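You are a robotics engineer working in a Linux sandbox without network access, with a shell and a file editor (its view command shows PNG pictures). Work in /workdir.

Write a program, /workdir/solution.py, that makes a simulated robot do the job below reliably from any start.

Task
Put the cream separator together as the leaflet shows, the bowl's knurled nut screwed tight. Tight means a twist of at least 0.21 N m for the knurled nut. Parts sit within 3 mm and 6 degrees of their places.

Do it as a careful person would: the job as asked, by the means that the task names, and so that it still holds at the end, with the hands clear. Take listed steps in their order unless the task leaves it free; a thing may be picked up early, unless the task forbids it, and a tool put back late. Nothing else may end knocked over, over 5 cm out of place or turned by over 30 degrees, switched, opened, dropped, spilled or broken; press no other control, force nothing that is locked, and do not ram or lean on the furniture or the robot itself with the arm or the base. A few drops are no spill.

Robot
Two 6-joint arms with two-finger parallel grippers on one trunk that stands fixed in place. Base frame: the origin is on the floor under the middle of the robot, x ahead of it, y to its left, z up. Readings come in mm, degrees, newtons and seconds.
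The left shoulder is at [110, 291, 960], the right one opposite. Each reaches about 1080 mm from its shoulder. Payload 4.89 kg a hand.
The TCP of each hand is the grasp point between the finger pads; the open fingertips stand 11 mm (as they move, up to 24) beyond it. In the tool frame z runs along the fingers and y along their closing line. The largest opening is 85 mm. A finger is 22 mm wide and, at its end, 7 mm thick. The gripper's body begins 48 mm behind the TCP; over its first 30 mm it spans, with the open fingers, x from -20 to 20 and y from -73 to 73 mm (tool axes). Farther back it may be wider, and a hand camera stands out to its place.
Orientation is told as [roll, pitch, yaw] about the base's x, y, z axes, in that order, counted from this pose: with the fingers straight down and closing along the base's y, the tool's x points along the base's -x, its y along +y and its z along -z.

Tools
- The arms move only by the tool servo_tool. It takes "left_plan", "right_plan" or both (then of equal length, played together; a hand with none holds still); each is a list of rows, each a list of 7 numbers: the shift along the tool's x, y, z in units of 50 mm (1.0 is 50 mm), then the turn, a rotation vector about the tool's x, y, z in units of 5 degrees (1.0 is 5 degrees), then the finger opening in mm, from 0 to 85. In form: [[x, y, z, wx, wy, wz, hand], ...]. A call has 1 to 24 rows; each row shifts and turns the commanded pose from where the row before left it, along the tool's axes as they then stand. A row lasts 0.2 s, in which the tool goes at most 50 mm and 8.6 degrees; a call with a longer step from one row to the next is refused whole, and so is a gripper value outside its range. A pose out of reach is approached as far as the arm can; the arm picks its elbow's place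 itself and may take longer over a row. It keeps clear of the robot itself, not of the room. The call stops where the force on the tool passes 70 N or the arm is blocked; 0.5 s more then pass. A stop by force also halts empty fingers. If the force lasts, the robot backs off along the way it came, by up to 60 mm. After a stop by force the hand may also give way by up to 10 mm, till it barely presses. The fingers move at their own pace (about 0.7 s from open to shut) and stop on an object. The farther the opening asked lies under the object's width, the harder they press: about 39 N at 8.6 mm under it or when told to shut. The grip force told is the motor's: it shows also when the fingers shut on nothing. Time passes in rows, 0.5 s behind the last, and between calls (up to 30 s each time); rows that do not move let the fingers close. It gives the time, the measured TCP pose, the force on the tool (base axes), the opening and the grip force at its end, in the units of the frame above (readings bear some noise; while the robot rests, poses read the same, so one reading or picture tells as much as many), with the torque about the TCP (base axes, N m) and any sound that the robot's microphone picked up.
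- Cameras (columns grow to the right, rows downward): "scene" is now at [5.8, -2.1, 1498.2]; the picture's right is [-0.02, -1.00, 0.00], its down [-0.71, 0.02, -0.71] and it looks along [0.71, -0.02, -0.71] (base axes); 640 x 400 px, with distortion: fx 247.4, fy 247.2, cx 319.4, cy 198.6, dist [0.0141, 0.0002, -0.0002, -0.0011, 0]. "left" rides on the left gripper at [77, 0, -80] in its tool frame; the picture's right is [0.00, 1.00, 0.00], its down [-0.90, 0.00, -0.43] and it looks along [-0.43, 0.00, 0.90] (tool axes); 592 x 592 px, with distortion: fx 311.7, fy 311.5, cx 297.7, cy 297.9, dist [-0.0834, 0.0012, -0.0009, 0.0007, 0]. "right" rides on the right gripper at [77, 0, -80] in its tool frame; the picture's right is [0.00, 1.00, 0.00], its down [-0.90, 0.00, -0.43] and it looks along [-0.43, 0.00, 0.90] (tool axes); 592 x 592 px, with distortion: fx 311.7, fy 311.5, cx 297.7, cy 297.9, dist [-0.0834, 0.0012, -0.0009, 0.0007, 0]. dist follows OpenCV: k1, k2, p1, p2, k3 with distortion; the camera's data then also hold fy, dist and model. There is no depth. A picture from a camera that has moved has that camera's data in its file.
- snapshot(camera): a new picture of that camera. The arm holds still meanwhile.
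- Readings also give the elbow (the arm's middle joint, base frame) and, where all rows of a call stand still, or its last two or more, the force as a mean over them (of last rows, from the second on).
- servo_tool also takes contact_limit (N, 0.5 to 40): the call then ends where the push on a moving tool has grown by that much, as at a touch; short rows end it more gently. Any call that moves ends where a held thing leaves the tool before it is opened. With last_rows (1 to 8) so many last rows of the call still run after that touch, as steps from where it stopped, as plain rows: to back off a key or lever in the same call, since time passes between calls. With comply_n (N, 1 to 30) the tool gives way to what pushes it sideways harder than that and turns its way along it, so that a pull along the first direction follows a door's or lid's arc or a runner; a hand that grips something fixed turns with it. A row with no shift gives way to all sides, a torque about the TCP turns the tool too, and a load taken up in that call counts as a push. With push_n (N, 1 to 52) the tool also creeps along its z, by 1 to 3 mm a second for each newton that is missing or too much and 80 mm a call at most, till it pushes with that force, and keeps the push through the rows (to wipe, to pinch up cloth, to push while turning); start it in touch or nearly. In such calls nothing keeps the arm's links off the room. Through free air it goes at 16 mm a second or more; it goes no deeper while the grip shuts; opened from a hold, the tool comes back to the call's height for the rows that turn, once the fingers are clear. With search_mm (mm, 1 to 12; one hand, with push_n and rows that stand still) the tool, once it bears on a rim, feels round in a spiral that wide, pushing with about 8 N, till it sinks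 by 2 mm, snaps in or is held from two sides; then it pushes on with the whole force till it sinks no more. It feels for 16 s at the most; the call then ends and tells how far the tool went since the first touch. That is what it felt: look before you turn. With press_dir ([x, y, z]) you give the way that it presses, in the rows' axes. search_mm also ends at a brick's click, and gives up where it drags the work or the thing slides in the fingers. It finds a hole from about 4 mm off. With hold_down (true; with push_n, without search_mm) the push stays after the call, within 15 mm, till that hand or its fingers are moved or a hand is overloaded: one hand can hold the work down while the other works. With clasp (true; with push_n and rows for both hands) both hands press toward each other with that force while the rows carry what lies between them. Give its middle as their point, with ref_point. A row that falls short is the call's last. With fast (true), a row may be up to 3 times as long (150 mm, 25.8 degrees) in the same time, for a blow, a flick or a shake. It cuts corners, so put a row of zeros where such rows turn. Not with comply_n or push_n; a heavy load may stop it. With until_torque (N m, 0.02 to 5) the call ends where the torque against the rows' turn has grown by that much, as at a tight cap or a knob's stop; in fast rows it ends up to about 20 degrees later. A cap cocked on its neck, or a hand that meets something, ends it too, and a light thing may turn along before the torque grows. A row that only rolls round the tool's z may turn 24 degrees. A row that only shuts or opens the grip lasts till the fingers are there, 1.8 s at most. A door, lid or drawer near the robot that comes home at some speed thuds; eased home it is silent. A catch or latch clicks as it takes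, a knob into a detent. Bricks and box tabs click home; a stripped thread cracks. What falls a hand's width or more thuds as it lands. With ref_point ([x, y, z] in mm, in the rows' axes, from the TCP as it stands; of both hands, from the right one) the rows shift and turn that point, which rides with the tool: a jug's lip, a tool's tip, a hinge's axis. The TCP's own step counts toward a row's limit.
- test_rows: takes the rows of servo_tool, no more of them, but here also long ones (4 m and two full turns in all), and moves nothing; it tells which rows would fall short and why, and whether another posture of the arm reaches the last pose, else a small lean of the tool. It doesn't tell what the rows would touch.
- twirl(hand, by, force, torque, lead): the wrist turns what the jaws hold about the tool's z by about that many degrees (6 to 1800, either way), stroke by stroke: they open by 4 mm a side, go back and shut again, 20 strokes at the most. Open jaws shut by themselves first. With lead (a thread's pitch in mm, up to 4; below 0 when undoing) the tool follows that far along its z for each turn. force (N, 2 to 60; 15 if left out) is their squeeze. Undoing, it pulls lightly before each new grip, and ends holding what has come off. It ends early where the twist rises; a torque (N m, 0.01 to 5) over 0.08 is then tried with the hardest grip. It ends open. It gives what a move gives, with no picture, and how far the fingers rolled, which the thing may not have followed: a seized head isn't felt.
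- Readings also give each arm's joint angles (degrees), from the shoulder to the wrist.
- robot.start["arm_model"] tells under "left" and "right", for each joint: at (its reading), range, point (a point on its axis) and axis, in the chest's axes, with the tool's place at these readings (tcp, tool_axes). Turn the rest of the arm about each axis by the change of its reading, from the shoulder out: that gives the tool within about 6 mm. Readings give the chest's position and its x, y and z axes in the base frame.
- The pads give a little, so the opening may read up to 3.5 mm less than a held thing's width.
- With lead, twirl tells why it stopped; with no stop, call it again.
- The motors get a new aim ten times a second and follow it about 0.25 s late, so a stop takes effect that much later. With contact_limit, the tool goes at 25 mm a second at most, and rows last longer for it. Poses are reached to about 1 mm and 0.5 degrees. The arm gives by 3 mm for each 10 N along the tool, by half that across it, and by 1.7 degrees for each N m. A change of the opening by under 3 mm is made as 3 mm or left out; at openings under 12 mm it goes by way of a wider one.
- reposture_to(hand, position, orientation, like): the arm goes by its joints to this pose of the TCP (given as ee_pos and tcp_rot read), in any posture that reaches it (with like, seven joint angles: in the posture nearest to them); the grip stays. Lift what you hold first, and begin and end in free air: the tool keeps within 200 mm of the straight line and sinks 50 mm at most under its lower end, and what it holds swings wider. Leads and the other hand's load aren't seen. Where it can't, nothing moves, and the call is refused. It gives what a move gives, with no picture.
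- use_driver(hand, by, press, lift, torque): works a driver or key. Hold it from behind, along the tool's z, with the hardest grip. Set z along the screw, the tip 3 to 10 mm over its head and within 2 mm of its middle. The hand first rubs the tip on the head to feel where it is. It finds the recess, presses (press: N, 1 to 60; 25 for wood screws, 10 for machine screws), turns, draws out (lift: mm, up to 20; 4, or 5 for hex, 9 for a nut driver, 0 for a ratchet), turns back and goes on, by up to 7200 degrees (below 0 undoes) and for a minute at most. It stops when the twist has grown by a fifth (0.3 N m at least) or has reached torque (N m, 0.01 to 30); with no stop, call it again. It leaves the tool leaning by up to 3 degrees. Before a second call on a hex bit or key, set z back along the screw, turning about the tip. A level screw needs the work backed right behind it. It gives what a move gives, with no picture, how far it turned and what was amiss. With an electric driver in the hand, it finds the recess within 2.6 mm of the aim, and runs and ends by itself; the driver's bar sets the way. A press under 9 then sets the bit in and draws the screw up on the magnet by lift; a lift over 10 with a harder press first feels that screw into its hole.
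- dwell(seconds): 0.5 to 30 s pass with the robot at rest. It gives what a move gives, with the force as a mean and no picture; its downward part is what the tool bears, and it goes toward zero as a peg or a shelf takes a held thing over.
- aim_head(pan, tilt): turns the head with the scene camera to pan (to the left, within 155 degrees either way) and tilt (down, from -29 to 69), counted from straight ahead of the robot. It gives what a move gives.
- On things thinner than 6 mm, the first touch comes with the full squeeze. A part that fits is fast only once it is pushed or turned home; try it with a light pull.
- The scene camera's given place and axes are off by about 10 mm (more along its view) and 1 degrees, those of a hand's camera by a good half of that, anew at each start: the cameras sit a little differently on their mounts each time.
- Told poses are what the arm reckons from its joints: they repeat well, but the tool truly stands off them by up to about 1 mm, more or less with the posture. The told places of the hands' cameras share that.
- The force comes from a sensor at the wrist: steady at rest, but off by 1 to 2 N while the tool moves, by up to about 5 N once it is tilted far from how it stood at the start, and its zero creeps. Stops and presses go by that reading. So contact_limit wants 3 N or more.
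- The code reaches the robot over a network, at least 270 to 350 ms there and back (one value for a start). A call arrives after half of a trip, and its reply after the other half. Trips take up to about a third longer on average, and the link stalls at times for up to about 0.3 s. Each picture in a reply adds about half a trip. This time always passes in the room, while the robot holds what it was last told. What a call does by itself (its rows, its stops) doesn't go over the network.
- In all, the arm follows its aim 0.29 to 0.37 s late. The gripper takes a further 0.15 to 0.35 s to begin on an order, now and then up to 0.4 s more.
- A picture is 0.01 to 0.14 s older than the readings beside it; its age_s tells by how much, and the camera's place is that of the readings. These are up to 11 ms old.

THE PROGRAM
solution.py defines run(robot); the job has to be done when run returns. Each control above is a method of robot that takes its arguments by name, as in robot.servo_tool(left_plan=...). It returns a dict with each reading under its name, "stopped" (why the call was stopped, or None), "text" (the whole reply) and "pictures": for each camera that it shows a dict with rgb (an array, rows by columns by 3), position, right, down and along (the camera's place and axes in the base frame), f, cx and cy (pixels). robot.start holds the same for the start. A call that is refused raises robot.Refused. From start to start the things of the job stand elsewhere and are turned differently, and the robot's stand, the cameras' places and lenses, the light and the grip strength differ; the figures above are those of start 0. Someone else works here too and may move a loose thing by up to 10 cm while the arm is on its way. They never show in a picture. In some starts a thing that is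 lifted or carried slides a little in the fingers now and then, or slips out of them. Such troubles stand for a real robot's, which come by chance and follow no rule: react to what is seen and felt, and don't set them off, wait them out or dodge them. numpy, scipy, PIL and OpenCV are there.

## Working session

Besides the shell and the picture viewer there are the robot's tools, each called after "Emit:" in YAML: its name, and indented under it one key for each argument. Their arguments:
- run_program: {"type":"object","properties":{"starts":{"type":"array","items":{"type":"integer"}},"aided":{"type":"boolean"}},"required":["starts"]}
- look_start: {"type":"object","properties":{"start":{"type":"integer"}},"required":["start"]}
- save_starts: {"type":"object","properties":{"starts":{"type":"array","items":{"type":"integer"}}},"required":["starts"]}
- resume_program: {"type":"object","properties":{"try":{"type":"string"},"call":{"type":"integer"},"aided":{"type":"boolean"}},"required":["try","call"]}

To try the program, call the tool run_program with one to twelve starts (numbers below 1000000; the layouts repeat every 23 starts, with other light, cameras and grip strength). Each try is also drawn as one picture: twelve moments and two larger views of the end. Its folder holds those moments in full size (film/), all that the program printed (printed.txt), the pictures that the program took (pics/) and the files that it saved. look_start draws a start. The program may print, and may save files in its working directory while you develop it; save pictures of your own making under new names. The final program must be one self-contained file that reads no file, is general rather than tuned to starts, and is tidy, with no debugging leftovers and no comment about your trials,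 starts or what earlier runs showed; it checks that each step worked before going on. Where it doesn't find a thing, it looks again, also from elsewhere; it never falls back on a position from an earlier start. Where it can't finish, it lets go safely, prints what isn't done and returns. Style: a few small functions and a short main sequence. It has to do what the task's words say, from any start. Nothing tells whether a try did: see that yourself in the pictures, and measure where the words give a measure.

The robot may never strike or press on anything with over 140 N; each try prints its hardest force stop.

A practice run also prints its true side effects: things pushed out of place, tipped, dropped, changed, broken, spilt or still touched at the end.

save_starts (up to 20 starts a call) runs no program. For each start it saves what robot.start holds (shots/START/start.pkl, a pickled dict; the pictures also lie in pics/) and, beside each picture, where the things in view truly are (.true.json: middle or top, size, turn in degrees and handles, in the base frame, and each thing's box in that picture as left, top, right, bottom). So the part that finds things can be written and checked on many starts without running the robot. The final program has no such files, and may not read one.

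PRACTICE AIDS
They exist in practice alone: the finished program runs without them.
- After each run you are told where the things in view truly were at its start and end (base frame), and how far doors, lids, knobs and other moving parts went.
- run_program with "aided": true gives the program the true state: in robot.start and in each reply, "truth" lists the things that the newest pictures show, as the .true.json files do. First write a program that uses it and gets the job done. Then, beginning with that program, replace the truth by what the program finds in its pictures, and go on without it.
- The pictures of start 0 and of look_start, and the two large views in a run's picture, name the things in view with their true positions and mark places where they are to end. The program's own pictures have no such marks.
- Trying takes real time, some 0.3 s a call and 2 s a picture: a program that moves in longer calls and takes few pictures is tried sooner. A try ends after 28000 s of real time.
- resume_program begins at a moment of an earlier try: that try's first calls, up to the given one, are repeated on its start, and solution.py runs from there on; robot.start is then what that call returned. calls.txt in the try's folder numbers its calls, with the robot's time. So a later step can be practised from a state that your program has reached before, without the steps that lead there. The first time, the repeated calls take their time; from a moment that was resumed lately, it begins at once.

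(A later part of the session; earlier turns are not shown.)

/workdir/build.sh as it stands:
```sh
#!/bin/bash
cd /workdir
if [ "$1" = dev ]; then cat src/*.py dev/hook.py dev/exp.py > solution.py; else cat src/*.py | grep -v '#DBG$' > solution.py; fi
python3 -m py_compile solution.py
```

```bash
cd /workdir && cat src/60_work.py
```

```text
# ---------------------------------------------------------------- moving a part

def clear_height(arm, bench, pose):
    """How low the hand may come down over a pose with the arm, itself and its load still over everything."""
    load, z = hull(arm.opening), CEILING
    if arm.hold:
        load = np.vstack([load, Thing(arm.hold.thing.shape, arm.hold.held).skin])
    while z > pose.p[2]:
        over = arm.reachable(pose.at_height(z))
        links = (arm.links(over)[:, None] + circle(45, -40, 6)).reshape(-1, 3)
        room = bench.headroom(np.vstack([over.apply(load), links]))
        if room < 3:
            return z + min(-room, 50)
        z -= min(room, 50)
    return pose.p[2]


def clear_over(arm, bench, pose):
    return arm.reachable(pose.at_height(clear_height(arm, bench, pose)))


def travel(arm, bench, goal):
    """Goes up, across and down to the goal, as high as is needed to pass over everything."""
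    places, way = [arm.pose] + arm.line(arm.pose, goal, 40), []
    heights = [clear_height(arm, bench, pose) for pose in places]
    levels = np.maximum(heights[:-1], heights[1:])
    levels = np.minimum(np.maximum.accumulate(levels), np.maximum.accumulate(levels[::-1])[::-1])
    for pose, start, end in zip(places, [arm.pose.p[2], *levels], [*levels, heights[-1]]):
        way += arm.column(pose, start, end)
    if not arm.follow(way):
        raise Trouble("the hand lost its load or did not get through")
    if arm.pose.p[2] > goal.p[2] + 3 and not arm.follow(arm.column(goal, arm.pose.p[2], goal.p[2]) + [goal], contact_limit=10):
        raise Trouble("the hand lost its load or met something on its way down")


def spot(arm, bench, thing):
    """Takes a close look at a thing; true if it stands as it was thought to."""
    view, before, level = arm.look(), copy(thing), thing.pose.p[2]
    seen = bench.refit(view, thing)
    if seen.worth < 0.6:
        for other in search(view, thing.shape, thing.middle, 15, level, 1):
            pose = other.pose if thing.shape is PEG else Pose(other.pose.at_height(level).p, thing.pose.R)
            seen = best_of([seen, bench.refit(view, Thing(thing.shape, pose), but=thing)])
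    log('spot', thing.shape.name, seen.pose.p, seen.pose.p - thing.pose.p, round(seen.match, 2), round(seen.colour, 2), round(seen.share, 2)) #DBG
    if seen.worth < 0.4:
        bench.forget(thing)
        return False
    thing.pose = seen.pose
    bench.align([view], thing)
    return np.linalg.norm(thing.skin - before.skin, axis=1).max() < 8


def check_hold(plan):
    """Makes sure that the part is still in the hand and notes how it sits there; returns the picture."""
    arm, (shape, pose) = plan.arm, plan.carried
    if not plan.gripped:
        raise Trouble(f"the {shape.name} is not in the hand")
    view, pads = arm.look(), arm.pose @ upright(0, 0, fingertip(plan.grip.width) - plan.grip.depth)
    freedom = ((4, 1, 6), (8, 12, 6)) if plan.grip.offset else ((4, 0.3, 6), (0.5, 12, 0.5))
    seen = hunt(view, shape, pose, *freedom, frame=pads)
    log('hold', shape.name, seen.pose.p - pose.p, turn_vector(seen.pose.R @ pose.R.T), round(seen.match, 2), round(seen.colour, 2), round(seen.share, 2)) #DBG
    if seen.match < 0.3:
        raise Trouble(f"the {shape.name} is not seen in the hand")
    plan.held = arm.pose.inverse() @ (Pose(seen.pose.p, pose.R) if shape is SEAL else seen.pose)
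    return view


def take(plan, tool):
    """Closes the fingers on the planned thing and lifts it; for a flat one, they first press on the ground."""
    arm, thing, grip = plan.arm, plan.thing, plan.grip
    arm.settle(tool)
    if grip.press:
        arm.move(tool.shifted(-8 * UP), step=1.0, contact_limit=3)
        arm.send([[0] * 6] * 4, push_n=grip.press, press_dir=(-arm.pose.R[2]).tolist())
    arm.grip(grip.width - 12)
    held = arm.pose.inverse() @ thing.pose
    plan.held = held.shifted([0, plan.held.p[1] - held.p[1], 0])
    arm.hold = plan
    arm.move(arm.pose.shifted((30 + 0.4 * grip.press) * UP), step=6.0)
    if arm.reply["stopped"] or not plan.gripped:
        raise Trouble(f"the {thing.shape.name} did not come up")
    if not thing.fallen:
        check_hold(plan)


def hover(arm, bench, tool, rise):
    """The lowest pose, at least rise mm over the tool's, in which the wide open hand is clear of everything."""
    poses = [arm.reachable(tool.shifted(z * UP)) for z in np.arange(rise, 300, 10)]
    return next((pose for pose in poses if bench.clearance(pose.apply(hull(85))) > 8), poses[0])


def pick(arms, bench, plan):
    """Takes the planned thing; false if it turns out to stand elsewhere."""
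    arm, thing, grip = plan.arm, plan.thing, plan.grip
    log('plan', thing.shape.name, arm.side, round(thing.tilt), *arm.yaw_and_lean(plan.tool(thing.pose)), '->', *arm.yaw_and_lean(plan.tool(plan.goal)), plan.goal.p, round(Thing(thing.shape, plan.goal).tilt), 'cost', round(plan.cost), grip.width) #DBG
    park(arms[arm is arms[0]])
    tool = plan.tool(thing.pose)
    rise = max(thing.skin[:, 2].max() - tool.apply(hull(grip.width))[:, 2].min(), 0) + 8
    arm.opening = 85.0
    travel(arm, bench, hover(arm, bench, tool, rise + 20))
    if not thing.fallen and not spot(arm, bench, thing):
        return False
    tool = plan.tool(thing.pose)
    bench.forget(thing)
    bench.tried.append((arm, tool.R))
    arm.grip(grip.width + grip.play)
    ahead = tool @ upright(0, 0, -35) if thing.fallen else tool.shifted(rise * UP)
    if not arm.move(ahead, tool, step=5.0, contact_limit=5):
        raise Trouble(f"the fingers met something on the way to the {thing.shape.name}")
    take(plan, tool)
    return True


def release(plan, top):
    """Lets go and rises until the fingertips are over this height."""
    arm = plan.arm
    arm.grip(plan.grip.width + plan.grip.play)
    arm.hold = None
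    rise = max(top - arm.pose.apply(hull(arm.opening))[:, 2].min(), 0)
    if not arm.move(arm.reachable(arm.pose.shifted((rise + 3) * UP)), step=10.0):
        raise Trouble(f"the hand did not come away from the {plan.thing.shape.name}")
    arm.opening = 85.0
    arm.roam(arm.pose.shifted(30 * UP))
    arm.grip(85)


def lay_down(bench, plan):
    """Sets the held thing down at the plan's goal; if that is askew, it has to be looked for again."""
    arm, thing = plan.arm, Thing(plan.thing.shape, plan.goal)
    bench.used.append(plan.goal.p)
    travel(arm, bench, arm.reachable(plan.tool(plan.goal).shifted(30 * UP)))
    if not plan.thing.fallen:
        with suppress(Trouble):
            check_hold(plan)
    arm.move(*(plan.tool(plan.goal).shifted(rise * UP) for rise in (22, -4)), step=2.0, contact_limit=3)
    if arm.pose.p[2] > plan.tool(plan.goal).p[2] + 12:
        raise Trouble(f"something is in the way of the {thing.shape.name}")
    bench.loose.append(thing)
    if plan.thing.fallen:
        bench.forget(thing)
    release(plan, thing.skin[:, 2].max())


def aim(bench, plan, seat):
    """Looks at the held part and at what guides it; returns the tool's pose with the part on its seat."""
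    view, guide = check_hold(plan), bench.seated(seat.guide)
    seen = fit([view], *guide, (1, 1, 0), screens=[plan.carried] + [t for t in bench.stack if t is not guide])
    log('  guide', guide.shape.name, seen.pose.p - guide.pose.p, round(seen.match, 2), round(seen.share, 2)) #DBG
    centre = seen.pose.p if seen.worth > 0.55 else guide.pose.p
    if seat.guide is not HOUSING and seat.shape is not PEG:
        centre = (centre + bench.housing.pose.p) / 2
    return plan.tool(Pose(np.r_[centre[:2], seat.height], plan.goal.R))


def insert(bench, plan, seat):
    """Lowers the held part until it is home, or as far as the fingers may go."""
    arm, above = plan.arm, seat.entry - seat.height
    floor = {SEAL: FLANGE if plan.grip.roll else FLANGE + 7, DISC: max(FLANGE, seat.height)}.get(seat.shape, TABLE)
    travel(arm, bench, plan.tool(plan.goal).shifted((above + 10) * UP))
    for attempt in range(4):
        home = aim(bench, plan, seat)
        short = max(floor - home.apply(hull(plan.grip.width))[:, 2].min(), -4)
        deep = home.p[2] + max(short, 0) + (5 if seat.shape is PEG else 2)
        arm.settle(home.shifted((above + 4) * UP))
        if short >= above - 30 or arm.move(home.shifted((max(short, 0) + 8) * UP), step=4.0, contact_limit=5):
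            arm.move(home.shifted(short * UP), step=1.5, contact_limit=4)
        if arm.pose.p[2] > deep and attempt and plan.gripped:
            arm.send([[0] * 6] * 3, push_n=6, search_mm=3, press_dir=(-arm.pose.R[2]).tolist())
            arm.move(arm.pose.at_height(home.p[2] + short), step=1.5, contact_limit=4)
        log('put', seat.shape.name, plan.carried.pose.p, 'over seat', round(arm.pose.p[2] - home.p[2], 1), 'short', round(short, 1), arm.force) #DBG
        if not plan.gripped or arm.pose.p[2] <= deep:
            return
        arm.move(arm.pose.at_height(home.p[2] + above + 8), step=6.0)
    raise Trouble(f"the {seat.shape.name} does not go in")


def sits(bench, thing, seat):
    """Whether a thing is where its seat is; a spout may still be turned."""
    goal = bench.goals(seat)[0]
    turned = abs(wrap(2 * (heading(thing.pose.R[:, 0]) - heading(goal.R[:, 0])))) / 2 if thing.shape is PEG else 0
    return apart(thing.pose.p, goal.p) < 2.5 and -6 < thing.pose.p[2] - goal.p[2] < 3 and max(thing.tilt, turned) < 4.5


def over_seat(arm, bench, seat, yaw):
    """A pose from which the hand's camera sees a seat."""
    place = bench.goals(seat)[0].p + (seat.shape.height + 50) * UP
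    return clear_over(arm, bench, Pose(place, tool_axes(arm.bearing(place) + yaw)))


def check_seated(arm, bench, seat, goal):
    """Looks at how the part sits, from more sides if in doubt, and enters it as seated."""
    shape, views = seat.shape, []
    screens = [thing for thing in bench.stack if thing.shape in (BASE, CHAMBER, TANK)]
    for yaw in (0, 80, -80):
        views.append(view_from(arm, over_seat(arm, bench, seat, yaw)) if yaw else arm.look())
        seen = best_of(fit(views, shape, goal.shifted(z * UP), (1, 1, 3), (2, 2, 3), screens) for z in (0, 3, 6, -3))
        log('sits', shape.name, seen.pose.p - goal.p, turn_vector(seen.pose.R @ goal.R.T), round(seen.match, 2), round(seen.colour, 2), round(seen.share, 2)) #DBG
        if seen.worth > 0.3 and sits(bench, Thing(shape, seen.pose), seat):
            bench.stack.append(Thing(shape, Pose(seen.pose.at_height(seat.height).p, goal.R)))
            return True
    bench.last_seen[shape] = goal.p
    if seen.worth > 0.5:
        bench.loose.append(Thing(shape, seen.pose))
    raise Trouble(f"the {shape.name} does not sit right")


def on_pipe(seat, goal, yaw):
    """The tool's pose on a seated spout's pipe that points this way; it leans outward, away from the tank."""
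    return upright(*goal.p, yaw) @ PIPE_GRIP.tool(180, 20).shifted(PIPES[seat.shape][5])


def turn_pipe(arm, seat, goal, yaw):
    """Takes a spout by its pipe and turns it to its goal."""
    way = [on_pipe(seat, goal, angle) for angle in np.linspace(yaw, heading(goal.R[:, 0]), 6)]
    arm.grip(PIPE_GRIP.width + PIPE_GRIP.play)
    if not arm.move(way[0] @ upright(0, 0, -50), way[0], step=5.0, contact_limit=5):
        raise Trouble(f"the fingers met something on the way to the pipe of the {seat.shape.name}")
    arm.grip(PIPE_GRIP.width - 4)
    arm.move(*way, step=3.0, contact_limit=8)
    arm.grip(PIPE_GRIP.width + PIPE_GRIP.play)
    arm.move(arm.pose @ upright(0, 0, -70), step=10.0)


def true_pipe(arms, bench, seat):
    """True if a seated spout's pipe is seen to point its way; if not, it is turned there."""
    spout, goal = bench.seated(seat.shape), bench.goals(seat)[0]
    due = heading(goal.R[:, 0])
    arm, other = arms if due > 0 else arms[::-1]
    park(other)
    arm.opening = 85.0
    travel(arm, bench, arm.reachable(on_pipe(seat, goal, due) @ upright(0, 0, -70)))
    if not bench.align([arm.look()], spout):
        raise Trouble(f"the pipe of the {seat.shape.name} is not seen")
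    error = wrap(heading(spout.pose.R[:, 0]) - due)
    if abs(error) > 2.5:
        turn_pipe(arm, seat, goal, due + error)
    return abs(error) <= 2.5


def true_pipes(arms, bench):
    built = [thing.shape for thing in bench.stack]
    return all([true_pipe(arms, bench, seat) for seat in TOWER if seat.shape in PIPES and seat.shape in built])


# ---------------------------------------------------------------- the nut

def hold_bowl(arm, bench):
    """Takes the bowl from the side, so that it cannot spin with the nut."""
    foot, table = bench.seated(BASE).pose.p, copy(bench)
    table.stack = []
    ways = [(abs(lean - 58) + abs(yaw) / 3, BOWL_GRIP.tool(arm.bearing(foot) + yaw, lean).shifted(foot))
            for lean, yaw in product((52, 58, 64), range(-60, 61, 10))]
    tool = min(ways, key=lambda way: way[0] + strain(arm, way[1], 0) + crowding(arm, table, way[1], 85, None))[1]
    log('tighten', arm.side, *arm.yaw_and_lean(tool)) #DBG
    arm.opening = 85.0
    travel(arm, bench, tool @ upright(0, 0, -65))
    if not arm.move(tool, step=5.0, contact_limit=5):
        raise Trouble("the hand cannot get at the bowl")
    arm.settle(tool)
    arm.grip(BOWL_GRIP.width - 12)
    if abs(arm.width - BOWL_GRIP.width) > 4:
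        raise Trouble("the bowl is not in the hand")


def screw_nut(arm, bench):
    """Turns the nut until the wrist feels it tight and the camera sees it down on the hood."""
    def on_nut():
        return Pose(nut.pose.p + (3 + fingertip(GRIPS[NUT].width)) * UP, tool_axes(arm.bearing(nut.pose.p)))

    nut, stiff = bench.seated(NUT), False
    for _ in range(8):
        arm.opening = 85.0
        travel(arm, bench, on_nut().shifted(35 * UP))
        view = arm.look()
        seen = best_of(fit([view], NUT, nut.pose.shifted(z * UP), (1, 1, 3), (2, 2, 0)) for z in range(-3, 5))
        log('nut', seen.pose.p, turn_vector(seen.pose.R @ nut.pose.R.T), round(seen.match, 2), round(seen.worth, 2), stiff) #DBG
        nut.pose = upright(*seen.pose.p) if seen.worth > 0.4 else nut.pose
        if stiff and nut.pose.p[2] < NUT_DOWN:
            return
        arm.grip(GRIPS[NUT].width + 16)
        arm.move(on_nut(), step=5.0, contact_limit=6)
        arm.settle(on_nut())
        height = arm.pose.p[2]
        if stiff:
            arm.read(arm.robot.twirl(hand=arm.side, by=-120, lead=-PITCH, force=40))
        arm.read(arm.robot.twirl(hand=arm.side, by=840, lead=PITCH, torque=TWIST))
        stiff = "torque" in (arm.reply["stopped"] or "")
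        nut.pose = nut.pose.shifted(min(arm.pose.p[2] - height, 0) * UP)
        arm.opening = GRIPS[NUT].width + 20
        arm.move(arm.pose.shifted(20 * UP), step=10.0)
    raise Trouble("the nut does not come tight")


def tighten(arms, bench):
    """One hand holds the bowl while the other screws the nut down."""
    turner, holder = sorted(arms, key=lambda arm: apart(arm.base, bench.housing.pose.p))
    park(turner)
    try:
        hold_bowl(holder, bench)
        screw_nut(turner, bench)
    finally:
        park(turner)
        holder.grip(85)
        holder.move(holder.pose @ upright(0, 0, -65), step=10.0)
        holder.move((holder.pose @ upright(0, 0, -40)).shifted(40 * UP))
    return True
```

```bash
cd /workdir && cat src/90_main.py; cat dev/dry.py
```

```text
# ---------------------------------------------------------------- finding what is missing

def views_round(arms, bench, shape, place):
    """Views of a place from three sides, from high enough to pass over the part that may lie there."""
    arm, other = arms if place[1] > bench.housing.pose.p[1] else arms[::-1]
    park(other)
    arm.opening, views = 85.0, []
    for yaw in (-100, 0, 100):
        axes = tool_axes(arm.bearing(place) + yaw + 25 * np.sin(bench.searches), 15)
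        pose = clear_over(arm, bench, Pose(np.r_[place[:2], TABLE + 25] - 80 * axes[:, 2], axes))
        travel(arm, bench, arm.reachable(pose.shifted((shape.radius + shape.height / 2) * UP)))
        views.append(arm.look())
    return views


def as_at_rest(thing):
    """A located part, set upright and on the table or the board if it is nearly so."""
    if thing.shape is SEAL and thing.tilt > 90:
        thing.pose = thing.pose @ Pose(SEAL.height * UP, turn([180, 0, 0]))
    if thing.shape is not PEG and not thing.fallen:
        x, y, z = thing.pose.p
        thing.pose = upright(x, y, next((level for level in (TABLE, BOARD) if abs(z - level) < 3.5), z))
    return thing


def look_round(arms, bench, shape, place):
    """Looks for a missing part near a place, however it may lie."""
    for _ in range(2):
        views = views_round(arms, bench, shape, place)
        bench.take_stock(views, [shape], 0.55)
        places = bench.strays(views, shape, place) if bench.missing(shape) else []
        if not places or apart(places[0], place) < 60:
            break
        place = places[0]
    for place in places[:2]:
        seen = locate(views, ALL_ROUND[shape], place, bench.things)
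        thing = as_at_rest(Thing(shape, seen.pose))
        log('located', shape.name, thing.middle, round(Thing(shape, seen.pose).tilt), seen.pose.p, round(seen.match, 2), round(seen.colour, 2), round(seen.share, 2)) #DBG
        known = any(other.shape is shape and apart(other.middle, thing.middle) < 10 for other in bench.things)
        if seen.match > (0.33 if seen.colour > 0.4 else 0.45) and seen.colour > 0.15 and not known:
            bench.align(views, thing)
            return bench.loose.append(thing)


def review(arms, bench):
    """Looks the whole table over from new places and brings the list of loose parts up to date."""
    views, height = [], max(1060, *(thing.skin[:, 2].max() + 60 for thing in bench.things))
    for arm in arms:
        park(arm, height)
    for arm in arms:
        views += overview(arm, 60 * np.sin(2.4 * bench.searches + 0.5), height)
        park(arm, height)
    bench.searches += 1
    for thing in [thing for thing in bench.loose if not thing.fallen and bench.judge(views, thing, unseen=1) < 0.35]:
        bench.forget(thing)
    bench.take_stock(views)
    return views


def find(arms, bench, shape):
    """The loose parts of this shape, the nearest to the housing first; none while one of them is missing."""
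    if bench.missing(shape) and shape in bench.last_seen:
        look_round(arms, bench, shape, bench.last_seen[shape])
    if bench.missing(shape):
        for place in bench.strays(review(arms, bench), shape, bench.last_seen.get(shape, bench.housing.middle))[:3]:
            if bench.missing(shape):
                look_round(arms, bench, shape, place)
    things = [thing for thing in bench.loose if thing.shape is shape and not bench.missing(shape)]
    return sorted(things, key=lambda thing: (not thing.fallen, apart(thing.pose.p, bench.housing.pose.p)))


# ---------------------------------------------------------------- the job

def put_back(bench, plan):
    """Lays a held thing where it stood or, if that is no place for it, on a free part of the table."""
    thing = plan.thing
    fresh = thing.pose.p[2] < TABLE + 30 and not thing.fallen and not bench.used
    for place in [thing.pose] * int(fresh) + resting_places(bench, thing):
        for pose in ways_down(thing, place, plan.held):
            if strain(plan.arm, plan.tool(pose), 30) < np.inf and hindrance(plan, bench, pose) < np.inf:
                plan.goal = pose
                return lay_down(bench, plan)
    raise Trouble(f"there is no place for the {thing.shape.name}")


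def recover(arms, bench):
    """Frees the hands after a mishap; where an empty hand was stopped, something may have been moved."""
    bumped = any(arm.reply["stopped"] and not arm.hold for arm in arms)
    for arm in arms:
        if arm.hold and arm.width > arm.hold.grip.width - 3.5:
            put_back(bench, arm.hold)
        elif arm.hold:
            bench.last_seen[arm.hold.thing.shape], arm.hold = arm.hold.carried.middle, None
        if arm.pose.p[2] < 1090:
            arm.move(arm.reachable(arm.pose.shifted(60 * UP)), step=10.0, contact_limit=15)
        arm.grip(85)
    if bumped:
        review(arms, bench)


def shift_aside(arms, bench, thing, seat):
    plan = plan_shift(arms, bench, thing, seat)
    if plan is None:
        bench.forget(thing)
        raise Trouble(f"there is no way to take the {thing.shape.name}")
    if pick(arms, bench, plan):
        lay_down(bench, plan)


def make_way(arms, bench, seat):
    """Shifts a part that the tower would put out of reach; true once it stands well."""
    for thing in find(arms, bench, seat.shape):
        return plan_seating(arms, bench.ahead_of(seat), thing, seat) or shift_aside(arms, bench, thing, seat)
    raise Trouble(f"the {seat.shape.name} is not to be found")


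def install(arms, bench, seat):
    """One step of the leaflet; true once the part is seen on its seat."""
    things, goal = find(arms, bench, seat.shape), bench.goals(seat)[0]
    for thing in things:
        if sits(bench, thing, seat):
            bench.forget(thing)
    if bench.missing(seat.shape):
        if apart(bench.last_seen.get(seat.shape, 0 * UP), goal.p) > 40:
            raise Trouble(f"the {seat.shape.name} is not to be found")
        park(arms[0])
        travel(arms[1], bench, over_seat(arms[1], bench, seat, 0))
        return check_seated(arms[1], bench, seat, goal)
    plan = plan_seating(arms, bench, things[0], seat)
    if plan is None:
        return shift_aside(arms, bench, things[0], seat)
    if not pick(arms, bench, plan):
        return False
    insert(bench, plan, seat)
    release(plan, max(seat.entry, seat.height + seat.shape.height))
    return check_seated(plan.arm, bench, seat, plan.goal)


def persist(step, arms, bench, *details):
    """Tries a step until it has worked, and frees the hands after each mishap."""
    bench.tried, bench.used, shaken = [], [], False
    for _ in range(10):
        try:
            if shaken:
                recover(arms, bench)
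            shaken = False
            if step(arms, bench, *details):
                return
        except (Trouble, arms[0].robot.Refused) as trouble:
            print("Mishap:", trouble)
            log('MISHAP', trouble) #DBG
            shaken = True
    raise Trouble("trying again did not help")


def leaflet():
    """The steps of the job, each as its name, its function and what else that takes."""
    steps = [(f"fit the {seat.shape.name}", install, seat) for seat in BOWL] + [("tighten the nut", tighten)]
    steps += [(f"get the {seat.shape.name} within reach", make_way, seat) for seat in TOWER[1:]]
    for seat in TOWER:
        steps.append((f"fit the {seat.shape.name}", install, seat))
        if seat.shape in PIPES:
            steps.append((f"point the {seat.shape.name}", true_pipes))
    return steps + [("check that both pipes still point their ways", true_pipes)]


def let_go(arm):
    """Sets down what the hand may still hold, and takes the hand away."""
    with suppress(Trouble, arm.robot.Refused):
        if arm.hold:
            arm.move(arm.pose.at_height(TABLE), step=3.0, contact_limit=4)
            release(arm.hold, arm.pose.p[2] + 30)
        park(arm)


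def run(robot):
    arms, steps = [Arm(robot, side) for side in ("left", "right")], leaflet()
    try:
        bench = survey(arms)
        while steps:
            _, step, *details = steps[0]
            persist(step, arms, bench, *details)
            steps.pop(0)
        print("The separator is put together.")
    except (Trouble, robot.Refused) as trouble:
        print(f"Stopped, as {trouble}. Not done:", ", ".join(name for name, *_ in steps))
    for arm in arms:
        let_go(arm)
from off import *
def upgrade(bench,first=None):
    for k,v in dict(last_seen={},tried=[],used=[],searches=0).items():
        if not hasattr(bench,k): setattr(bench,k,v)
    if first is None: bench.map_board()
    else: bench.stands,bench.to_board=first.stands,first.to_board
def state(run,n=None):
    S=sorted(glob.glob(f'/workdir/runs/{run}/state_*.pkl'));arms,b0=pstate(S[0])[:2];upgrade(b0)
    if n is None: return arms,b0
    arms,bench=pstate(f'/workdir/runs/{run}/state_{n:04d}.pkl')[:2];upgrade(bench,b0);return arms,bench
def desc(plan):
    a=plan.arm;y0,l0=a.yaw_and_lean(plan.tool(plan.thing.pose));y1,l1=a.yaw_and_lean(plan.tool(plan.goal))
    return f"{plan.thing.shape.name.split()[-2 if plan.thing.shape in PIPES else -1]}:{a.side[0]} y{y0:.0f} l{-l0[1]:.0f}>{-l1[1]:.0f} c{plan.cost:.0f}"
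class Kin:
    """fake robot: plain kinematics, checks row limits and clearance in travel"""
    Refused=RuntimeError
    def __init__(s,arms,bench): s.arms={a.side:a for a in arms};s.bench=bench;s.rows=0;s.worst=99;s.top=0;s.gap=99;s.check=False;s.slow=0
    def servo_tool(s,**kw):
        side='left' if 'left_plan' in kw else 'right';a=s.arms[side];p=a.pose;plan=kw[side+'_plan'];assert 1<=len(plan)<=24
        load=hull(a.opening)
        if a.hold: load=np.vstack([load,Thing(a.hold.thing.shape,a.hold.held).skin])
        for r in plan:
            assert np.linalg.norm(r[:3])<=1.0001 and np.linalg.norm(r[3:6])*5<=8.6,r
            p=p@Pose(np.array(r[:3])*50,turn(np.array(r[3:6])*5));s.rows+=1;s.worst=min(s.worst,a.spare(p));s.top=max(s.top,p.p[2])
            if 'contact_limit' in kw: s.slow+=np.linalg.norm(r[:3])*2
            if s.check: s.gap=min(s.gap,s.bench.clearance(p.apply(load)),s.bench.clearance(a.links(p))-45)
        e=Rotation.from_matrix(p.R@FINGERS_DOWN).as_euler('xyz',degrees=True)
        return {side+'_tcp_rot':e,side+'_ee_pos':p.p,side+'_force':[0,0,0],side+'_moment':[0,0,0],side+'_grip_width':plan[-1][6],'stopped':None}
def sim(arms,bench,plan,up):
    arm=plan.arm;K=arm.robot;K.check=True;park(arms[arm is arms[0]]);tool=plan.tool(plan.thing.pose);arm.opening=85.
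    rise=max(plan.thing.skin[:,2].max()-tool.apply(hull(plan.grip.width))[:,2].min(),0)+28
    travel(arm,bench,hover(arm,bench,tool,rise));K.check=False;arm.opening=plan.grip.width
    arm.move(tool);arm.hold=plan;bench.loose.remove(plan.thing);arm.move(arm.pose.shifted(30*UP));K.check=True
    travel(arm,bench,arm.reachable(plan.tool(plan.goal).shifted(up*UP)));K.check=False;arm.move(plan.tool(plan.goal));arm.hold=None;arm.move(arm.reachable(arm.pose.shifted((up+plan.thing.shape.height/2+20)*UP)))
def note(K,out,name):
    if K.worst<0: out.append(f'{name} spare {K.worst:.0f}')
    if K.gap<6: out.append(f'{name} GAP {K.gap:.0f}')
    K.worst=K.gap=99
def bring(arms,bench,thing,seat,out,shift_only=False):
    K=arms[0].robot
    for k in range(4):
        t=time.time();plan=None if shift_only else plan_seating(arms,bench,thing,seat)
        if plan:
            if time.time()-t>4: out.append(f'{seat.shape.name} {time.time()-t:.0f}s')
            if plan.cost>22 or seat.shape is PEG or thing.fallen: out.append(desc(plan))
            sim(arms,bench,plan,seat.entry-seat.height+10);note(K,out,seat.shape.name);return plan
        plan=plan_shift(arms,bench,thing,seat)
        out.append('SHIFT '+(desc(plan)+f' to {Thing(thing.shape,plan.goal).middle[:2].round()} t{Thing(thing.shape,plan.goal).tilt:.0f}' if plan else thing.shape.name+' IMPOSSIBLE')+f' {time.time()-t:.0f}s')
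        if not plan: bench.loose.remove(thing);return
        sim(arms,bench,plan,30);note(K,out,'shift');thing=Thing(thing.shape,plan.goal)
        if thing.shape is not PEG and thing.tilt<60: thing=Thing(thing.shape,upright(*thing.middle[:2],TABLE,heading(thing.pose.R[:,0])))
        bench.loose.append(thing)
        if shift_only: return
def dry(arms,bench):
    out=[];K=Kin(arms,bench)
    for a in arms: a.robot=K
    for seat in BOWL+TOWER:
        if seat is TOWER[0]:
            for s in TOWER[1:]:
                th=find(arms,bench,s.shape)[0]
                if not plan_seating(arms,bench.ahead_of(s),th,s): bring(arms,bench,th,s,out,True)
        plan=bring(arms,bench,find(arms,bench,seat.shape)[0],seat,out)
        bench.stack.append(Thing(seat.shape,plan.goal if plan else bench.goals(seat)[0]))
    K.check=True
    for seat in TOWER[:2]:
        goal=bench.goals(seat)[0];due=heading(goal.R[:,0]);arm,other=arms if due>0 else arms[::-1];park(other);arm.opening=85.
        travel(arm,bench,arm.reachable(on_pipe(seat,goal,due)@upright(0,0,-70)));note(K,out,'pipe')
    for a in arms: park(a)
    note(K,out,'park')
    return out+[f'rows {K.rows} slow {K.slow:.0f}s top {K.top:.0f}']
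if __name__=='__main__':
  for d in sys.argv[1:]:
    arms,bench=state(d);t=time.time()
    try: print(d,len(bench.loose),' | '.join(dry(arms,bench)),f'cpu {time.time()-t:.0f}',flush=True)
    except Exception as e:
        import traceback;print(d,traceback.format_exc()[-400:])
```

```bash
cd /workdir && ls runs | tail -30 | tr '\n' ' '; ./build.sh; python3 dev/lint.py; grep -n -E "^FOUND|^TRUE|=== found|FAILED|DROP" runs/022_start0*/log.txt runs/022_start11*/log.txt | cut -c1-220
```

```text
020_start8 021_start1 021_start10 021_start12 021_start15 021_start18 021_start19 021_start2 021_start3 021_start5 021_start6 021_start7 021_start8 022_start0 022_start10 022_start11 022_start13 022_start14 022_start15 022_start17 022_start20 022_start21 022_start22 022_start4 022_start9 023_start11 023_start17 023_start4 024_start11 024_start4 unused globals {'run', 'AllRound'}
unused methods set() unused attrs set()
long [198, 842, 1071, 1183, 1386] lines 1840
big [('hunt', 23), ('survey', 24), ('screw_nut', 25)]
runs/022_start0/log.txt:106:DROP rubber seal 0.93 [750.19  -0.95 947.74]
runs/022_start0/log.txt:155:FOUND rubber seal [([768.4, 127.7, 742.0], 0)] cpu 14
runs/022_start0/log.txt:156:TRUE [([767.0, 128.0, 754.0], 177, 133.0)]
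runs/022_start0/log.txt:157:=== found state at call 96
runs/022_start0/log.txt:175:FOUND rubber seal [([766.7, 127.4, 750.0], 0)] cpu 12
runs/022_start0/log.txt:176:TRUE [([767.0, 128.0, 754.0], 177, 133.0)]
runs/022_start0/log.txt:177:=== found state at call 106
runs/022_start0/log.txt:201:FOUND rubber seal [([766.3, 127.4, 750.0], 0)] cpu 12
runs/022_start0/log.txt:202:TRUE [([767.0, 128.0, 754.0], 177, 133.0)]
runs/022_start0/log.txt:203:=== found state at call 120
runs/022_start0/log.txt:226:FOUND rubber seal [([766.7, 127.5, 750.0], 0)] cpu 6
runs/022_start0/log.txt:227:TRUE [([766.0, 128.0, 754.0], 177, 133.0)]
runs/022_start0/log.txt:228:=== found state at call 136
runs/022_start0/log.txt:270:FOUND rubber seal [([768.5, 132.7, 742.0], 0)] cpu 14
runs/022_start0/log.txt:271:TRUE [([766.0, 128.0, 754.0], 177, 133.0)]
runs/022_start0/log.txt:272:=== found state at call 165
runs/022_start0/log.txt:289:FOUND rubber seal [([766.5, 127.6, 750.0], 0)] cpu 12
runs/022_start0/log.txt:290:TRUE [([766.0, 128.0, 754.0], 177, 133.0)]
runs/022_start0/log.txt:291:=== found state at call 175
runs/022_start0/log.txt:334:FOUND rubber seal [([770.2, 129.1, 742.0], 0)] cpu 15
runs/022_start0/log.txt:335:TRUE [([766.0, 128.0, 754.0], 177, 133.0)]
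runs/022_start0/log.txt:336:=== found state at call 204
runs/022_start0/log.txt:354:FOUND rubber seal [([766.7, 127.5, 750.0], 0)] cpu 12
runs/022_start0/log.txt:355:TRUE [([766.0, 128.0, 754.0], 177, 133.0)]
runs/022_start0/log.txt:356:=== found state at call 214
runs/022_start0/log.txt:378:FOUND rubber seal [([766.6, 127.6, 750.0], 0)] cpu 7
runs/022_start0/log.txt:379:TRUE [([766.0, 128.0, 754.0], 177, 133.0)]
runs/022_start0/log.txt:380:=== found state at call 228
runs/022_start0/log.txt:390:=== FAILED rubber seal
runs/022_start0/log.txt:435:DROP cone disc 0.57 [702.14  91.84 950.99]
runs/022_start0/log.txt:450:FOUND cone disc [([659.9, 117.0, 748.3], 178), ([740.0, 267.7, 770.8], 0)] cpu 8
runs/022_start0/log.txt:451:TRUE [([655.0, 182.0, 800.0], 0, -90.0), ([655.0, 268.0, 771.0], 0, -90.0), ([654.0, 353.0, 771.0], 0, -90.0), ([751.0, -1.0, 856.0], 0, -100.0), ([740.0, 268.0, 771.0], 0, -90.0), ([739.0, 35
runs/022_start0/log.txt:452:=== found state at call 276
runs/022_start0/log.txt:474:FOUND cone disc [([658.7, 489.3, 747.8], 178), ([740.0, 267.7, 770.8], 0)] cpu 9
runs/022_start0/log.txt:475:TRUE [([658.0, 489.0, 749.0], 180, -131.0), ([656.0, 264.0, 771.0], 0, -89.0), ([655.0, 349.0, 771.0], 0, -89.0), ([751.0, -1.0, 856.0], 0, -100.0), ([741.0, 266.0, 771.0], 0, -89.0), ([740.0,
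runs/022_start0/log.txt:476:=== found state at call 293
runs/022_start0/log.txt:500:FOUND cone disc [([800.9, 480.7, 748.7], 180), ([740.0, 267.7, 770.8], 0)] cpu 9
runs/022_start0/log.txt:501:TRUE [([658.0, 489.0, 749.0], 180, -131.0), ([656.0, 264.0, 771.0], 0, -89.0), ([655.0, 349.0, 771.0], 0, -89.0), ([751.0, -1.0, 856.0], 0, -100.0), ([741.0, 266.0, 771.0], 0, -89.0), ([740.0,
runs/022_start0/log.txt:502:=== found state at call 312
runs/022_start0/log.txt:527:FOUND cone disc [([779.5, 478.7, 748.0], 178), ([740.0, 267.7, 770.8], 0)] cpu 10
runs/022_start0/log.txt:528:TRUE [([658.0, 489.0, 749.0], 180, -131.0), ([656.0, 264.0, 771.0], 0, -89.0), ([655.0, 349.0, 771.0], 0, -89.0), ([751.0, -1.0, 856.0], 0, -100.0), ([741.0, 266.0, 771.0], 0, -89.0), ([740.0,
runs/022_start0/log.txt:529:=== found state at call 332
runs/022_start0/log.txt:548:FOUND cone disc [([779.3, 479.0, 748.2], 178), ([740.0, 267.7, 770.8], 0)] cpu 11
runs/022_start0/log.txt:549:TRUE [([658.0, 489.0, 749.0], 180, -131.0), ([656.0, 264.0, 771.0], 0, -89.0), ([655.0, 349.0, 771.0], 0, -89.0), ([751.0, -1.0, 856.0], 0, -100.0), ([741.0, 266.0, 771.0], 0, -89.0), ([740.0,
runs/022_start0/log.txt:550:=== found state at call 345
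runs/022_start0/log.txt:576:FOUND cone disc [([781.5, 485.1, 748.1], 178), ([740.0, 267.7, 770.8], 0)] cpu 11
runs/022_start0/log.txt:577:TRUE [([782.0, 485.0, 749.0], 180, -144.0), ([656.0, 264.0, 771.0], 0, -89.0), ([655.0, 349.0, 771.0], 0, -89.0), ([751.0, -1.0, 856.0], 0, -100.0), ([741.0, 266.0, 771.0], 0, -89.0), ([739.0,
runs/022_start0/log.txt:578:=== found state at call 366
runs/022_start0/log.txt:601:FOUND cone disc [([845.4, 430.1, 748.7], 180), ([740.0, 267.7, 770.8], 0)] cpu 10
runs/022_start0/log.txt:602:TRUE [([845.0, 430.0, 749.0], 180, -30.0), ([656.0, 264.0, 771.0], 0, -89.0), ([655.0, 349.0, 771.0], 0, -89.0), ([751.0, -1.0, 856.0], 0, -100.0), ([741.0, 266.0, 771.0], 0, -89.0), ([739.0, 
runs/022_start0/log.txt:603:=== found state at call 384
runs/022_start0/log.txt:632:FOUND cone disc [([844.6, 431.7, 749.0], 179), ([740.0, 267.7, 770.8], 0)] cpu 11
runs/022_start0/log.txt:633:TRUE [([845.0, 432.0, 749.0], 180, 64.0), ([657.0, 264.0, 771.0], 0, -89.0), ([655.0, 350.0, 771.0], 0, -89.0), ([751.0, -1.0, 856.0], 0, -100.0), ([742.0, 266.0, 771.0], 0, -89.0), ([740.0, 3
runs/022_start0/log.txt:634:=== found state at call 406
runs/022_start0/log.txt:658:FOUND cone disc [([839.3, 437.9, 748.7], 179), ([740.0, 267.7, 770.8], 0)] cpu 11
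runs/022_start0/log.txt:659:TRUE [([839.0, 438.0, 749.0], 180, 178.0), ([657.0, 264.0, 771.0], 0, -89.0), ([655.0, 350.0, 771.0], 0, -89.0), ([751.0, -1.0, 856.0], 0, -100.0), ([742.0, 266.0, 771.0], 0, -89.0), ([740.0, 
runs/022_start0/log.txt:660:=== found state at call 425
runs/022_start0/log.txt:674:=== FAILED cone disc
runs/022_start0/log.txt:692:DROP necked top disc 0.47 [782.02  75.83 952.24]
runs/022_start0/log.txt:707:FOUND necked top disc [([831.1, 59.9, 758.1], 117)] cpu 7
runs/022_start0/log.txt:708:TRUE [([828.0, 182.0, 778.0], 0, -89.0)]
runs/022_start0/log.txt:709:=== found state at call 460
runs/022_start0/log.txt:724:FOUND necked top disc [([831.1, 59.9, 758.6], 118)] cpu 7
runs/022_start0/log.txt:725:TRUE [([828.0, 182.0, 778.0], 0, -89.0)]
runs/022_start0/log.txt:726:=== found state at call 470
runs/022_start0/log.txt:741:FOUND necked top disc [([831.2, 60.1, 758.1], 117)] cpu 7
runs/022_start0/log.txt:742:TRUE [([828.0, 182.0, 778.0], 0, -89.0)]
runs/022_start0/log.txt:743:=== found state at call 480
runs/022_start0/log.txt:758:FOUND necked top disc [([831.2, 59.9, 758.6], 117)] cpu 7
runs/022_start0/log.txt:759:TRUE [([828.0, 182.0, 778.0], 0, -89.0)]
runs/022_start0/log.txt:760:=== found state at call 490
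runs/022_start0/log.txt:775:FOUND necked top disc [([831.2, 60.0, 758.3], 117)] cpu 6
runs/022_start0/log.txt:776:TRUE [([828.0, 182.0, 778.0], 0, -89.0)]
runs/022_start0/log.txt:777:=== found state at call 500
runs/022_start0/log.txt:792:FOUND necked top disc [([831.3, 60.1, 758.2], 117)] cpu 6
runs/022_start0/log.txt:793:TRUE [([828.0, 182.0, 778.0], 0, -89.0)]
runs/022_start0/log.txt:794:=== found state at call 510
runs/022_start0/log.txt:809:FOUND necked top disc [([831.1, 60.0, 758.7], 117)] cpu 5
runs/022_start0/log.txt:810:TRUE [([828.0, 182.0, 778.0], 0, -89.0)]
runs/022_start0/log.txt:811:=== found state at call 520
runs/022_start0/log.txt:826:FOUND necked top disc [([831.3, 60.0, 758.1], 117)] cpu 6
runs/022_start0/log.txt:827:TRUE [([828.0, 182.0, 778.0], 0, -89.0)]
runs/022_start0/log.txt:828:=== found state at call 530
runs/022_start0/log.txt:843:FOUND necked top disc [([831.2, 60.1, 758.1], 117)] cpu 5
runs/022_start0/log.txt:844:TRUE [([828.0, 182.0, 778.0], 0, -89.0)]
runs/022_start0/log.txt:845:=== found state at call 540
runs/022_start0/log.txt:847:=== FAILED necked top disc
runs/022_start0/log.txt:865:DROP bowl hood 0.62 [788.95 158.58 915.93]
runs/022_start0/log.txt:888:FOUND bowl hood [([805.8, 232.3, 786.3], 15)] cpu 12
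runs/022_start0/log.txt:889:TRUE [([871.0, 494.0, 768.0], 0, 143.0)]
runs/022_start0/log.txt:890:=== found state at call 570
runs/022_start0/log.txt:913:FOUND bowl hood [([800.0, 517.3, 768.5], 0)] cpu 2
runs/022_start0/log.txt:914:TRUE [([800.0, 517.0, 768.0], 0, -103.0)]
runs/022_start0/log.txt:915:=== found state at call 590
runs/022_start0/log.txt:955:DROP knurled nut 0.43 [840.82 120.76 881.41]
runs/022_start0/log.txt:981:FOUND knurled nut [([877.6, 164.9, 753.2], 25)] cpu 7
runs/022_start0/log.txt:982:TRUE []
runs/022_start0/log.txt:983:=== found state at call 635
runs/022_start0/log.txt:1004:FOUND knurled nut [([881.1, 479.7, 746.2], 0)] cpu 1
runs/022_start0/log.txt:1005:TRUE []
runs/022_start0/log.txt:1006:=== found state at call 653
runs/022_start11/log.txt:79:DROP bowl base 0.9 [745.86 -32.3  916.39]
runs/022_start11/log.txt:92:FOUND bowl base [([733.4, 89.1, 781.5], 0)] cpu 2
runs/022_start11/log.txt:93:TRUE [([734.0, 90.0, 781.0], 0, 151.0)]
runs/022_start11/log.txt:94:=== found state at call 55
runs/022_start11/log.txt:134:DROP rubber seal 0.24 [811.92 170.33 848.88]
runs/022_start11/log.txt:147:FOUND rubber seal [([836.3, 251.3, 766.0], 0)] cpu 1
runs/022_start11/log.txt:148:TRUE [([836.0, 252.0, 766.0], 0, -90.0)]
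runs/022_start11/log.txt:149:=== found state at call 93
runs/022_start11/log.txt:187:DROP cone disc 0.83 [749.47 -34.63 950.68]
runs/022_start11/log.txt:210:FOUND cone disc [([726.2, 137.1, 758.4], 179), ([663.6, 171.9, 770.8], 0)] cpu 13
runs/022_start11/log.txt:211:TRUE [([666.0, 170.0, 773.0], 31, -91.0), ([666.0, 257.0, 771.0], 0, -91.0), ([667.0, 342.0, 771.0], 0, -91.0), ([727.0, 138.0, 759.0], 180, 28.0), ([751.0, 256.0, 771.0], 0, -91.0), ([752.0,
runs/022_start11/log.txt:212:=== found state at call 136
runs/022_start11/log.txt:237:FOUND cone disc [([663.6, 171.9, 770.8], 0), ([751.0, 254.8, 770.8], 0)] cpu 3
runs/022_start11/log.txt:238:TRUE [([666.0, 170.0, 773.0], 31, -91.0), ([666.0, 257.0, 771.0], 0, -91.0), ([667.0, 342.0, 771.0], 0, -91.0), ([799.0, -419.0, 749.0], 0, -61.0), ([751.0, 256.0, 771.0], 0, -91.0), ([752.0,
runs/022_start11/log.txt:239:=== found state at call 158
runs/022_start11/log.txt:256:FOUND cone disc [([665.7, 170.0, 772.0], 32), ([751.0, 254.8, 770.8], 0)] cpu 11
runs/022_start11/log.txt:257:TRUE [([666.0, 170.0, 773.0], 31, -91.0), ([666.0, 257.0, 771.0], 0, -91.0), ([667.0, 342.0, 771.0], 0, -91.0), ([799.0, -419.0, 749.0], 0, -61.0), ([751.0, 256.0, 771.0], 0, -91.0), ([752.0,
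runs/022_start11/log.txt:258:=== found state at call 169
runs/022_start11/log.txt:278:FOUND cone disc [([751.0, 254.8, 770.8], 0), ([665.3, 256.0, 770.8], 0)] cpu 3
runs/022_start11/log.txt:279:TRUE [([680.0, 438.0, 749.0], 0, -35.0), ([666.0, 257.0, 771.0], 0, -91.0), ([667.0, 342.0, 771.0], 0, -91.0), ([799.0, -419.0, 749.0], 0, -61.0), ([751.0, 256.0, 771.0], 0, -91.0), ([752.0, 
runs/022_start11/log.txt:280:=== found state at call 186
runs/022_start11/log.txt:320:DROP cone disc 0.89 [743.59 -33.62 949.79]
runs/022_start11/log.txt:343:FOUND cone disc [([684.9, 218.4, 756.8], 0), ([797.8, -418.0, 748.8], 0)] cpu 13
runs/022_start11/log.txt:344:TRUE [([680.0, 438.0, 749.0], 0, -35.0), ([685.0, 219.0, 759.0], 0, -11.0), ([667.0, 342.0, 771.0], 0, -91.0), ([799.0, -419.0, 749.0], 0, -61.0), ([750.0, -51.0, 856.0], 0, -130.0), ([752.0,
runs/022_start11/log.txt:345:=== found state at call 231
runs/022_start11/log.txt:373:FOUND cone disc [([686.2, 218.4, 756.8], 0), ([797.8, -418.0, 748.8], 0)] cpu 12
runs/022_start11/log.txt:374:TRUE [([680.0, 438.0, 749.0], 0, -35.0), ([686.0, 219.0, 759.0], 0, -12.0), ([667.0, 342.0, 771.0], 0, -91.0), ([799.0, -419.0, 749.0], 0, -61.0), ([750.0, -51.0, 856.0], 0, -130.0), ([752.0,
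runs/022_start11/log.txt:375:=== found state at call 251
runs/022_start11/log.txt:398:FOUND cone disc [([685.8, 218.0, 756.8], 0), ([797.8, -418.0, 748.8], 0)] cpu 9
runs/022_start11/log.txt:399:TRUE [([680.0, 438.0, 749.0], 0, -35.0), ([686.0, 219.0, 759.0], 0, -13.0), ([667.0, 342.0, 771.0], 0, -91.0), ([799.0, -419.0, 749.0], 0, -61.0), ([750.0, -51.0, 856.0], 0, -130.0), ([752.0,
runs/022_start11/log.txt:400:=== found state at call 267
runs/022_start11/log.txt:463:FOUND cone disc [([686.0, 217.4, 756.8], 0), ([797.8, -418.0, 748.8], 0)] cpu 11
runs/022_start11/log.txt:464:TRUE [([680.0, 438.0, 749.0], 0, -35.0), ([686.0, 218.0, 759.0], 0, -14.0), ([667.0, 342.0, 771.0], 0, -91.0), ([799.0, -419.0, 749.0], 0, -61.0), ([750.0, -51.0, 856.0], 0, -130.0), ([752.0,
runs/022_start11/log.txt:465:=== found state at call 317
runs/022_start11/log.txt:489:FOUND cone disc [([686.1, 217.6, 756.8], 0), ([797.8, -418.0, 748.8], 0)] cpu 10
runs/022_start11/log.txt:490:TRUE [([680.0, 438.0, 749.0], 0, -35.0), ([686.0, 218.0, 759.0], 0, -14.0), ([667.0, 342.0, 771.0], 0, -91.0), ([799.0, -419.0, 749.0], 0, -61.0), ([750.0, -51.0, 856.0], 0, -130.0), ([752.0,
runs/022_start11/log.txt:491:=== found state at call 334
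runs/022_start11/log.txt:517:FOUND cone disc [([686.6, 217.1, 756.8], 0), ([797.8, -418.0, 748.8], 0)] cpu 9
runs/022_start11/log.txt:518:TRUE [([680.0, 438.0, 749.0], 0, -35.0), ([687.0, 218.0, 759.0], 0, -16.0), ([667.0, 342.0, 771.0], 0, -91.0), ([799.0, -419.0, 749.0], 0, -61.0), ([750.0, -51.0, 856.0], 0, -130.0), ([752.0,
runs/022_start11/log.txt:519:=== found state at call 353
runs/022_start11/log.txt:560:DROP necked top disc 0.8 [767.95  -2.96 952.67]
runs/022_start11/log.txt:583:FOUND necked top disc [([842.9, 90.5, 756.2], 180)] cpu 10
runs/022_start11/log.txt:584:TRUE [([843.0, 91.0, 756.0], 180, 98.0)]
runs/022_start11/log.txt:585:=== found state at call 399
runs/022_start11/log.txt:637:=== FAILED necked top disc
runs/022_start11/log.txt:699:=== FAILED bowl hood
runs/022_start11/log.txt:718:DROP knurled nut 0.44 [865.95 -53.75 881.97]
runs/022_start11/log.txt:733:FOUND knurled nut [([886.2, -27.5, 746.2], 0)] cpu 1
runs/022_start11/log.txt:734:TRUE []
runs/022_start11/log.txt:735:=== found state at call 507
runs/022_start11/log.txt:793:FOUND knurled nut [([864.0, -204.4, 740.9], 122)] cpu 7
runs/022_start11/log.txt:794:TRUE []
runs/022_start11/log.txt:795:=== found state at call 550
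runs/022_start11/log.txt:812:FOUND knurled nut [([863.9, -204.8, 741.0], 121)] cpu 7
runs/022_start11/log.txt:813:TRUE []
runs/022_start11/log.txt:814:=== found state at call 562
runs/022_start11/log.txt:831:FOUND knurled nut [([862.6, -206.0, 743.0], 122)] cpu 6
runs/022_start11/log.txt:832:TRUE []
runs/022_start11/log.txt:833:=== found state at call 574
runs/022_start11/log.txt:850:FOUND knurled nut [([863.0, -206.0, 742.8], 121)] cpu 6
runs/022_start11/log.txt:851:TRUE []
runs/022_start11/log.txt:852:=== found state at call 586
runs/022_start11/log.txt:899:FOUND knurled nut [([862.6, -205.2, 743.3], 124)] cpu 21
runs/022_start11/log.txt:900:TRUE []
runs/022_start11/log.txt:901:=== found state at call 621
runs/022_start11/log.txt:916:FOUND knurled nut [([861.2, -208.2, 744.0], 114)] cpu 6
runs/022_start11/log.txt:917:TRUE []
runs/022_start11/log.txt:918:=== found state at call 631
runs/022_start11/log.txt:933:FOUND knurled nut [([860.3, -207.5, 745.0], 68)] cpu 5
runs/022_start11/log.txt:934:TRUE []
runs/022_start11/log.txt:935:=== found state at call 641
runs/022_start11/log.txt:950:FOUND knurled nut [([862.5, -207.7, 742.8], 113)] cpu 5
runs/022_start11/log.txt:951:TRUE []
runs/022_start11/log.txt:952:=== found state at call 651
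runs/022_start11/log.txt:954:=== FAILED knurled nut
```

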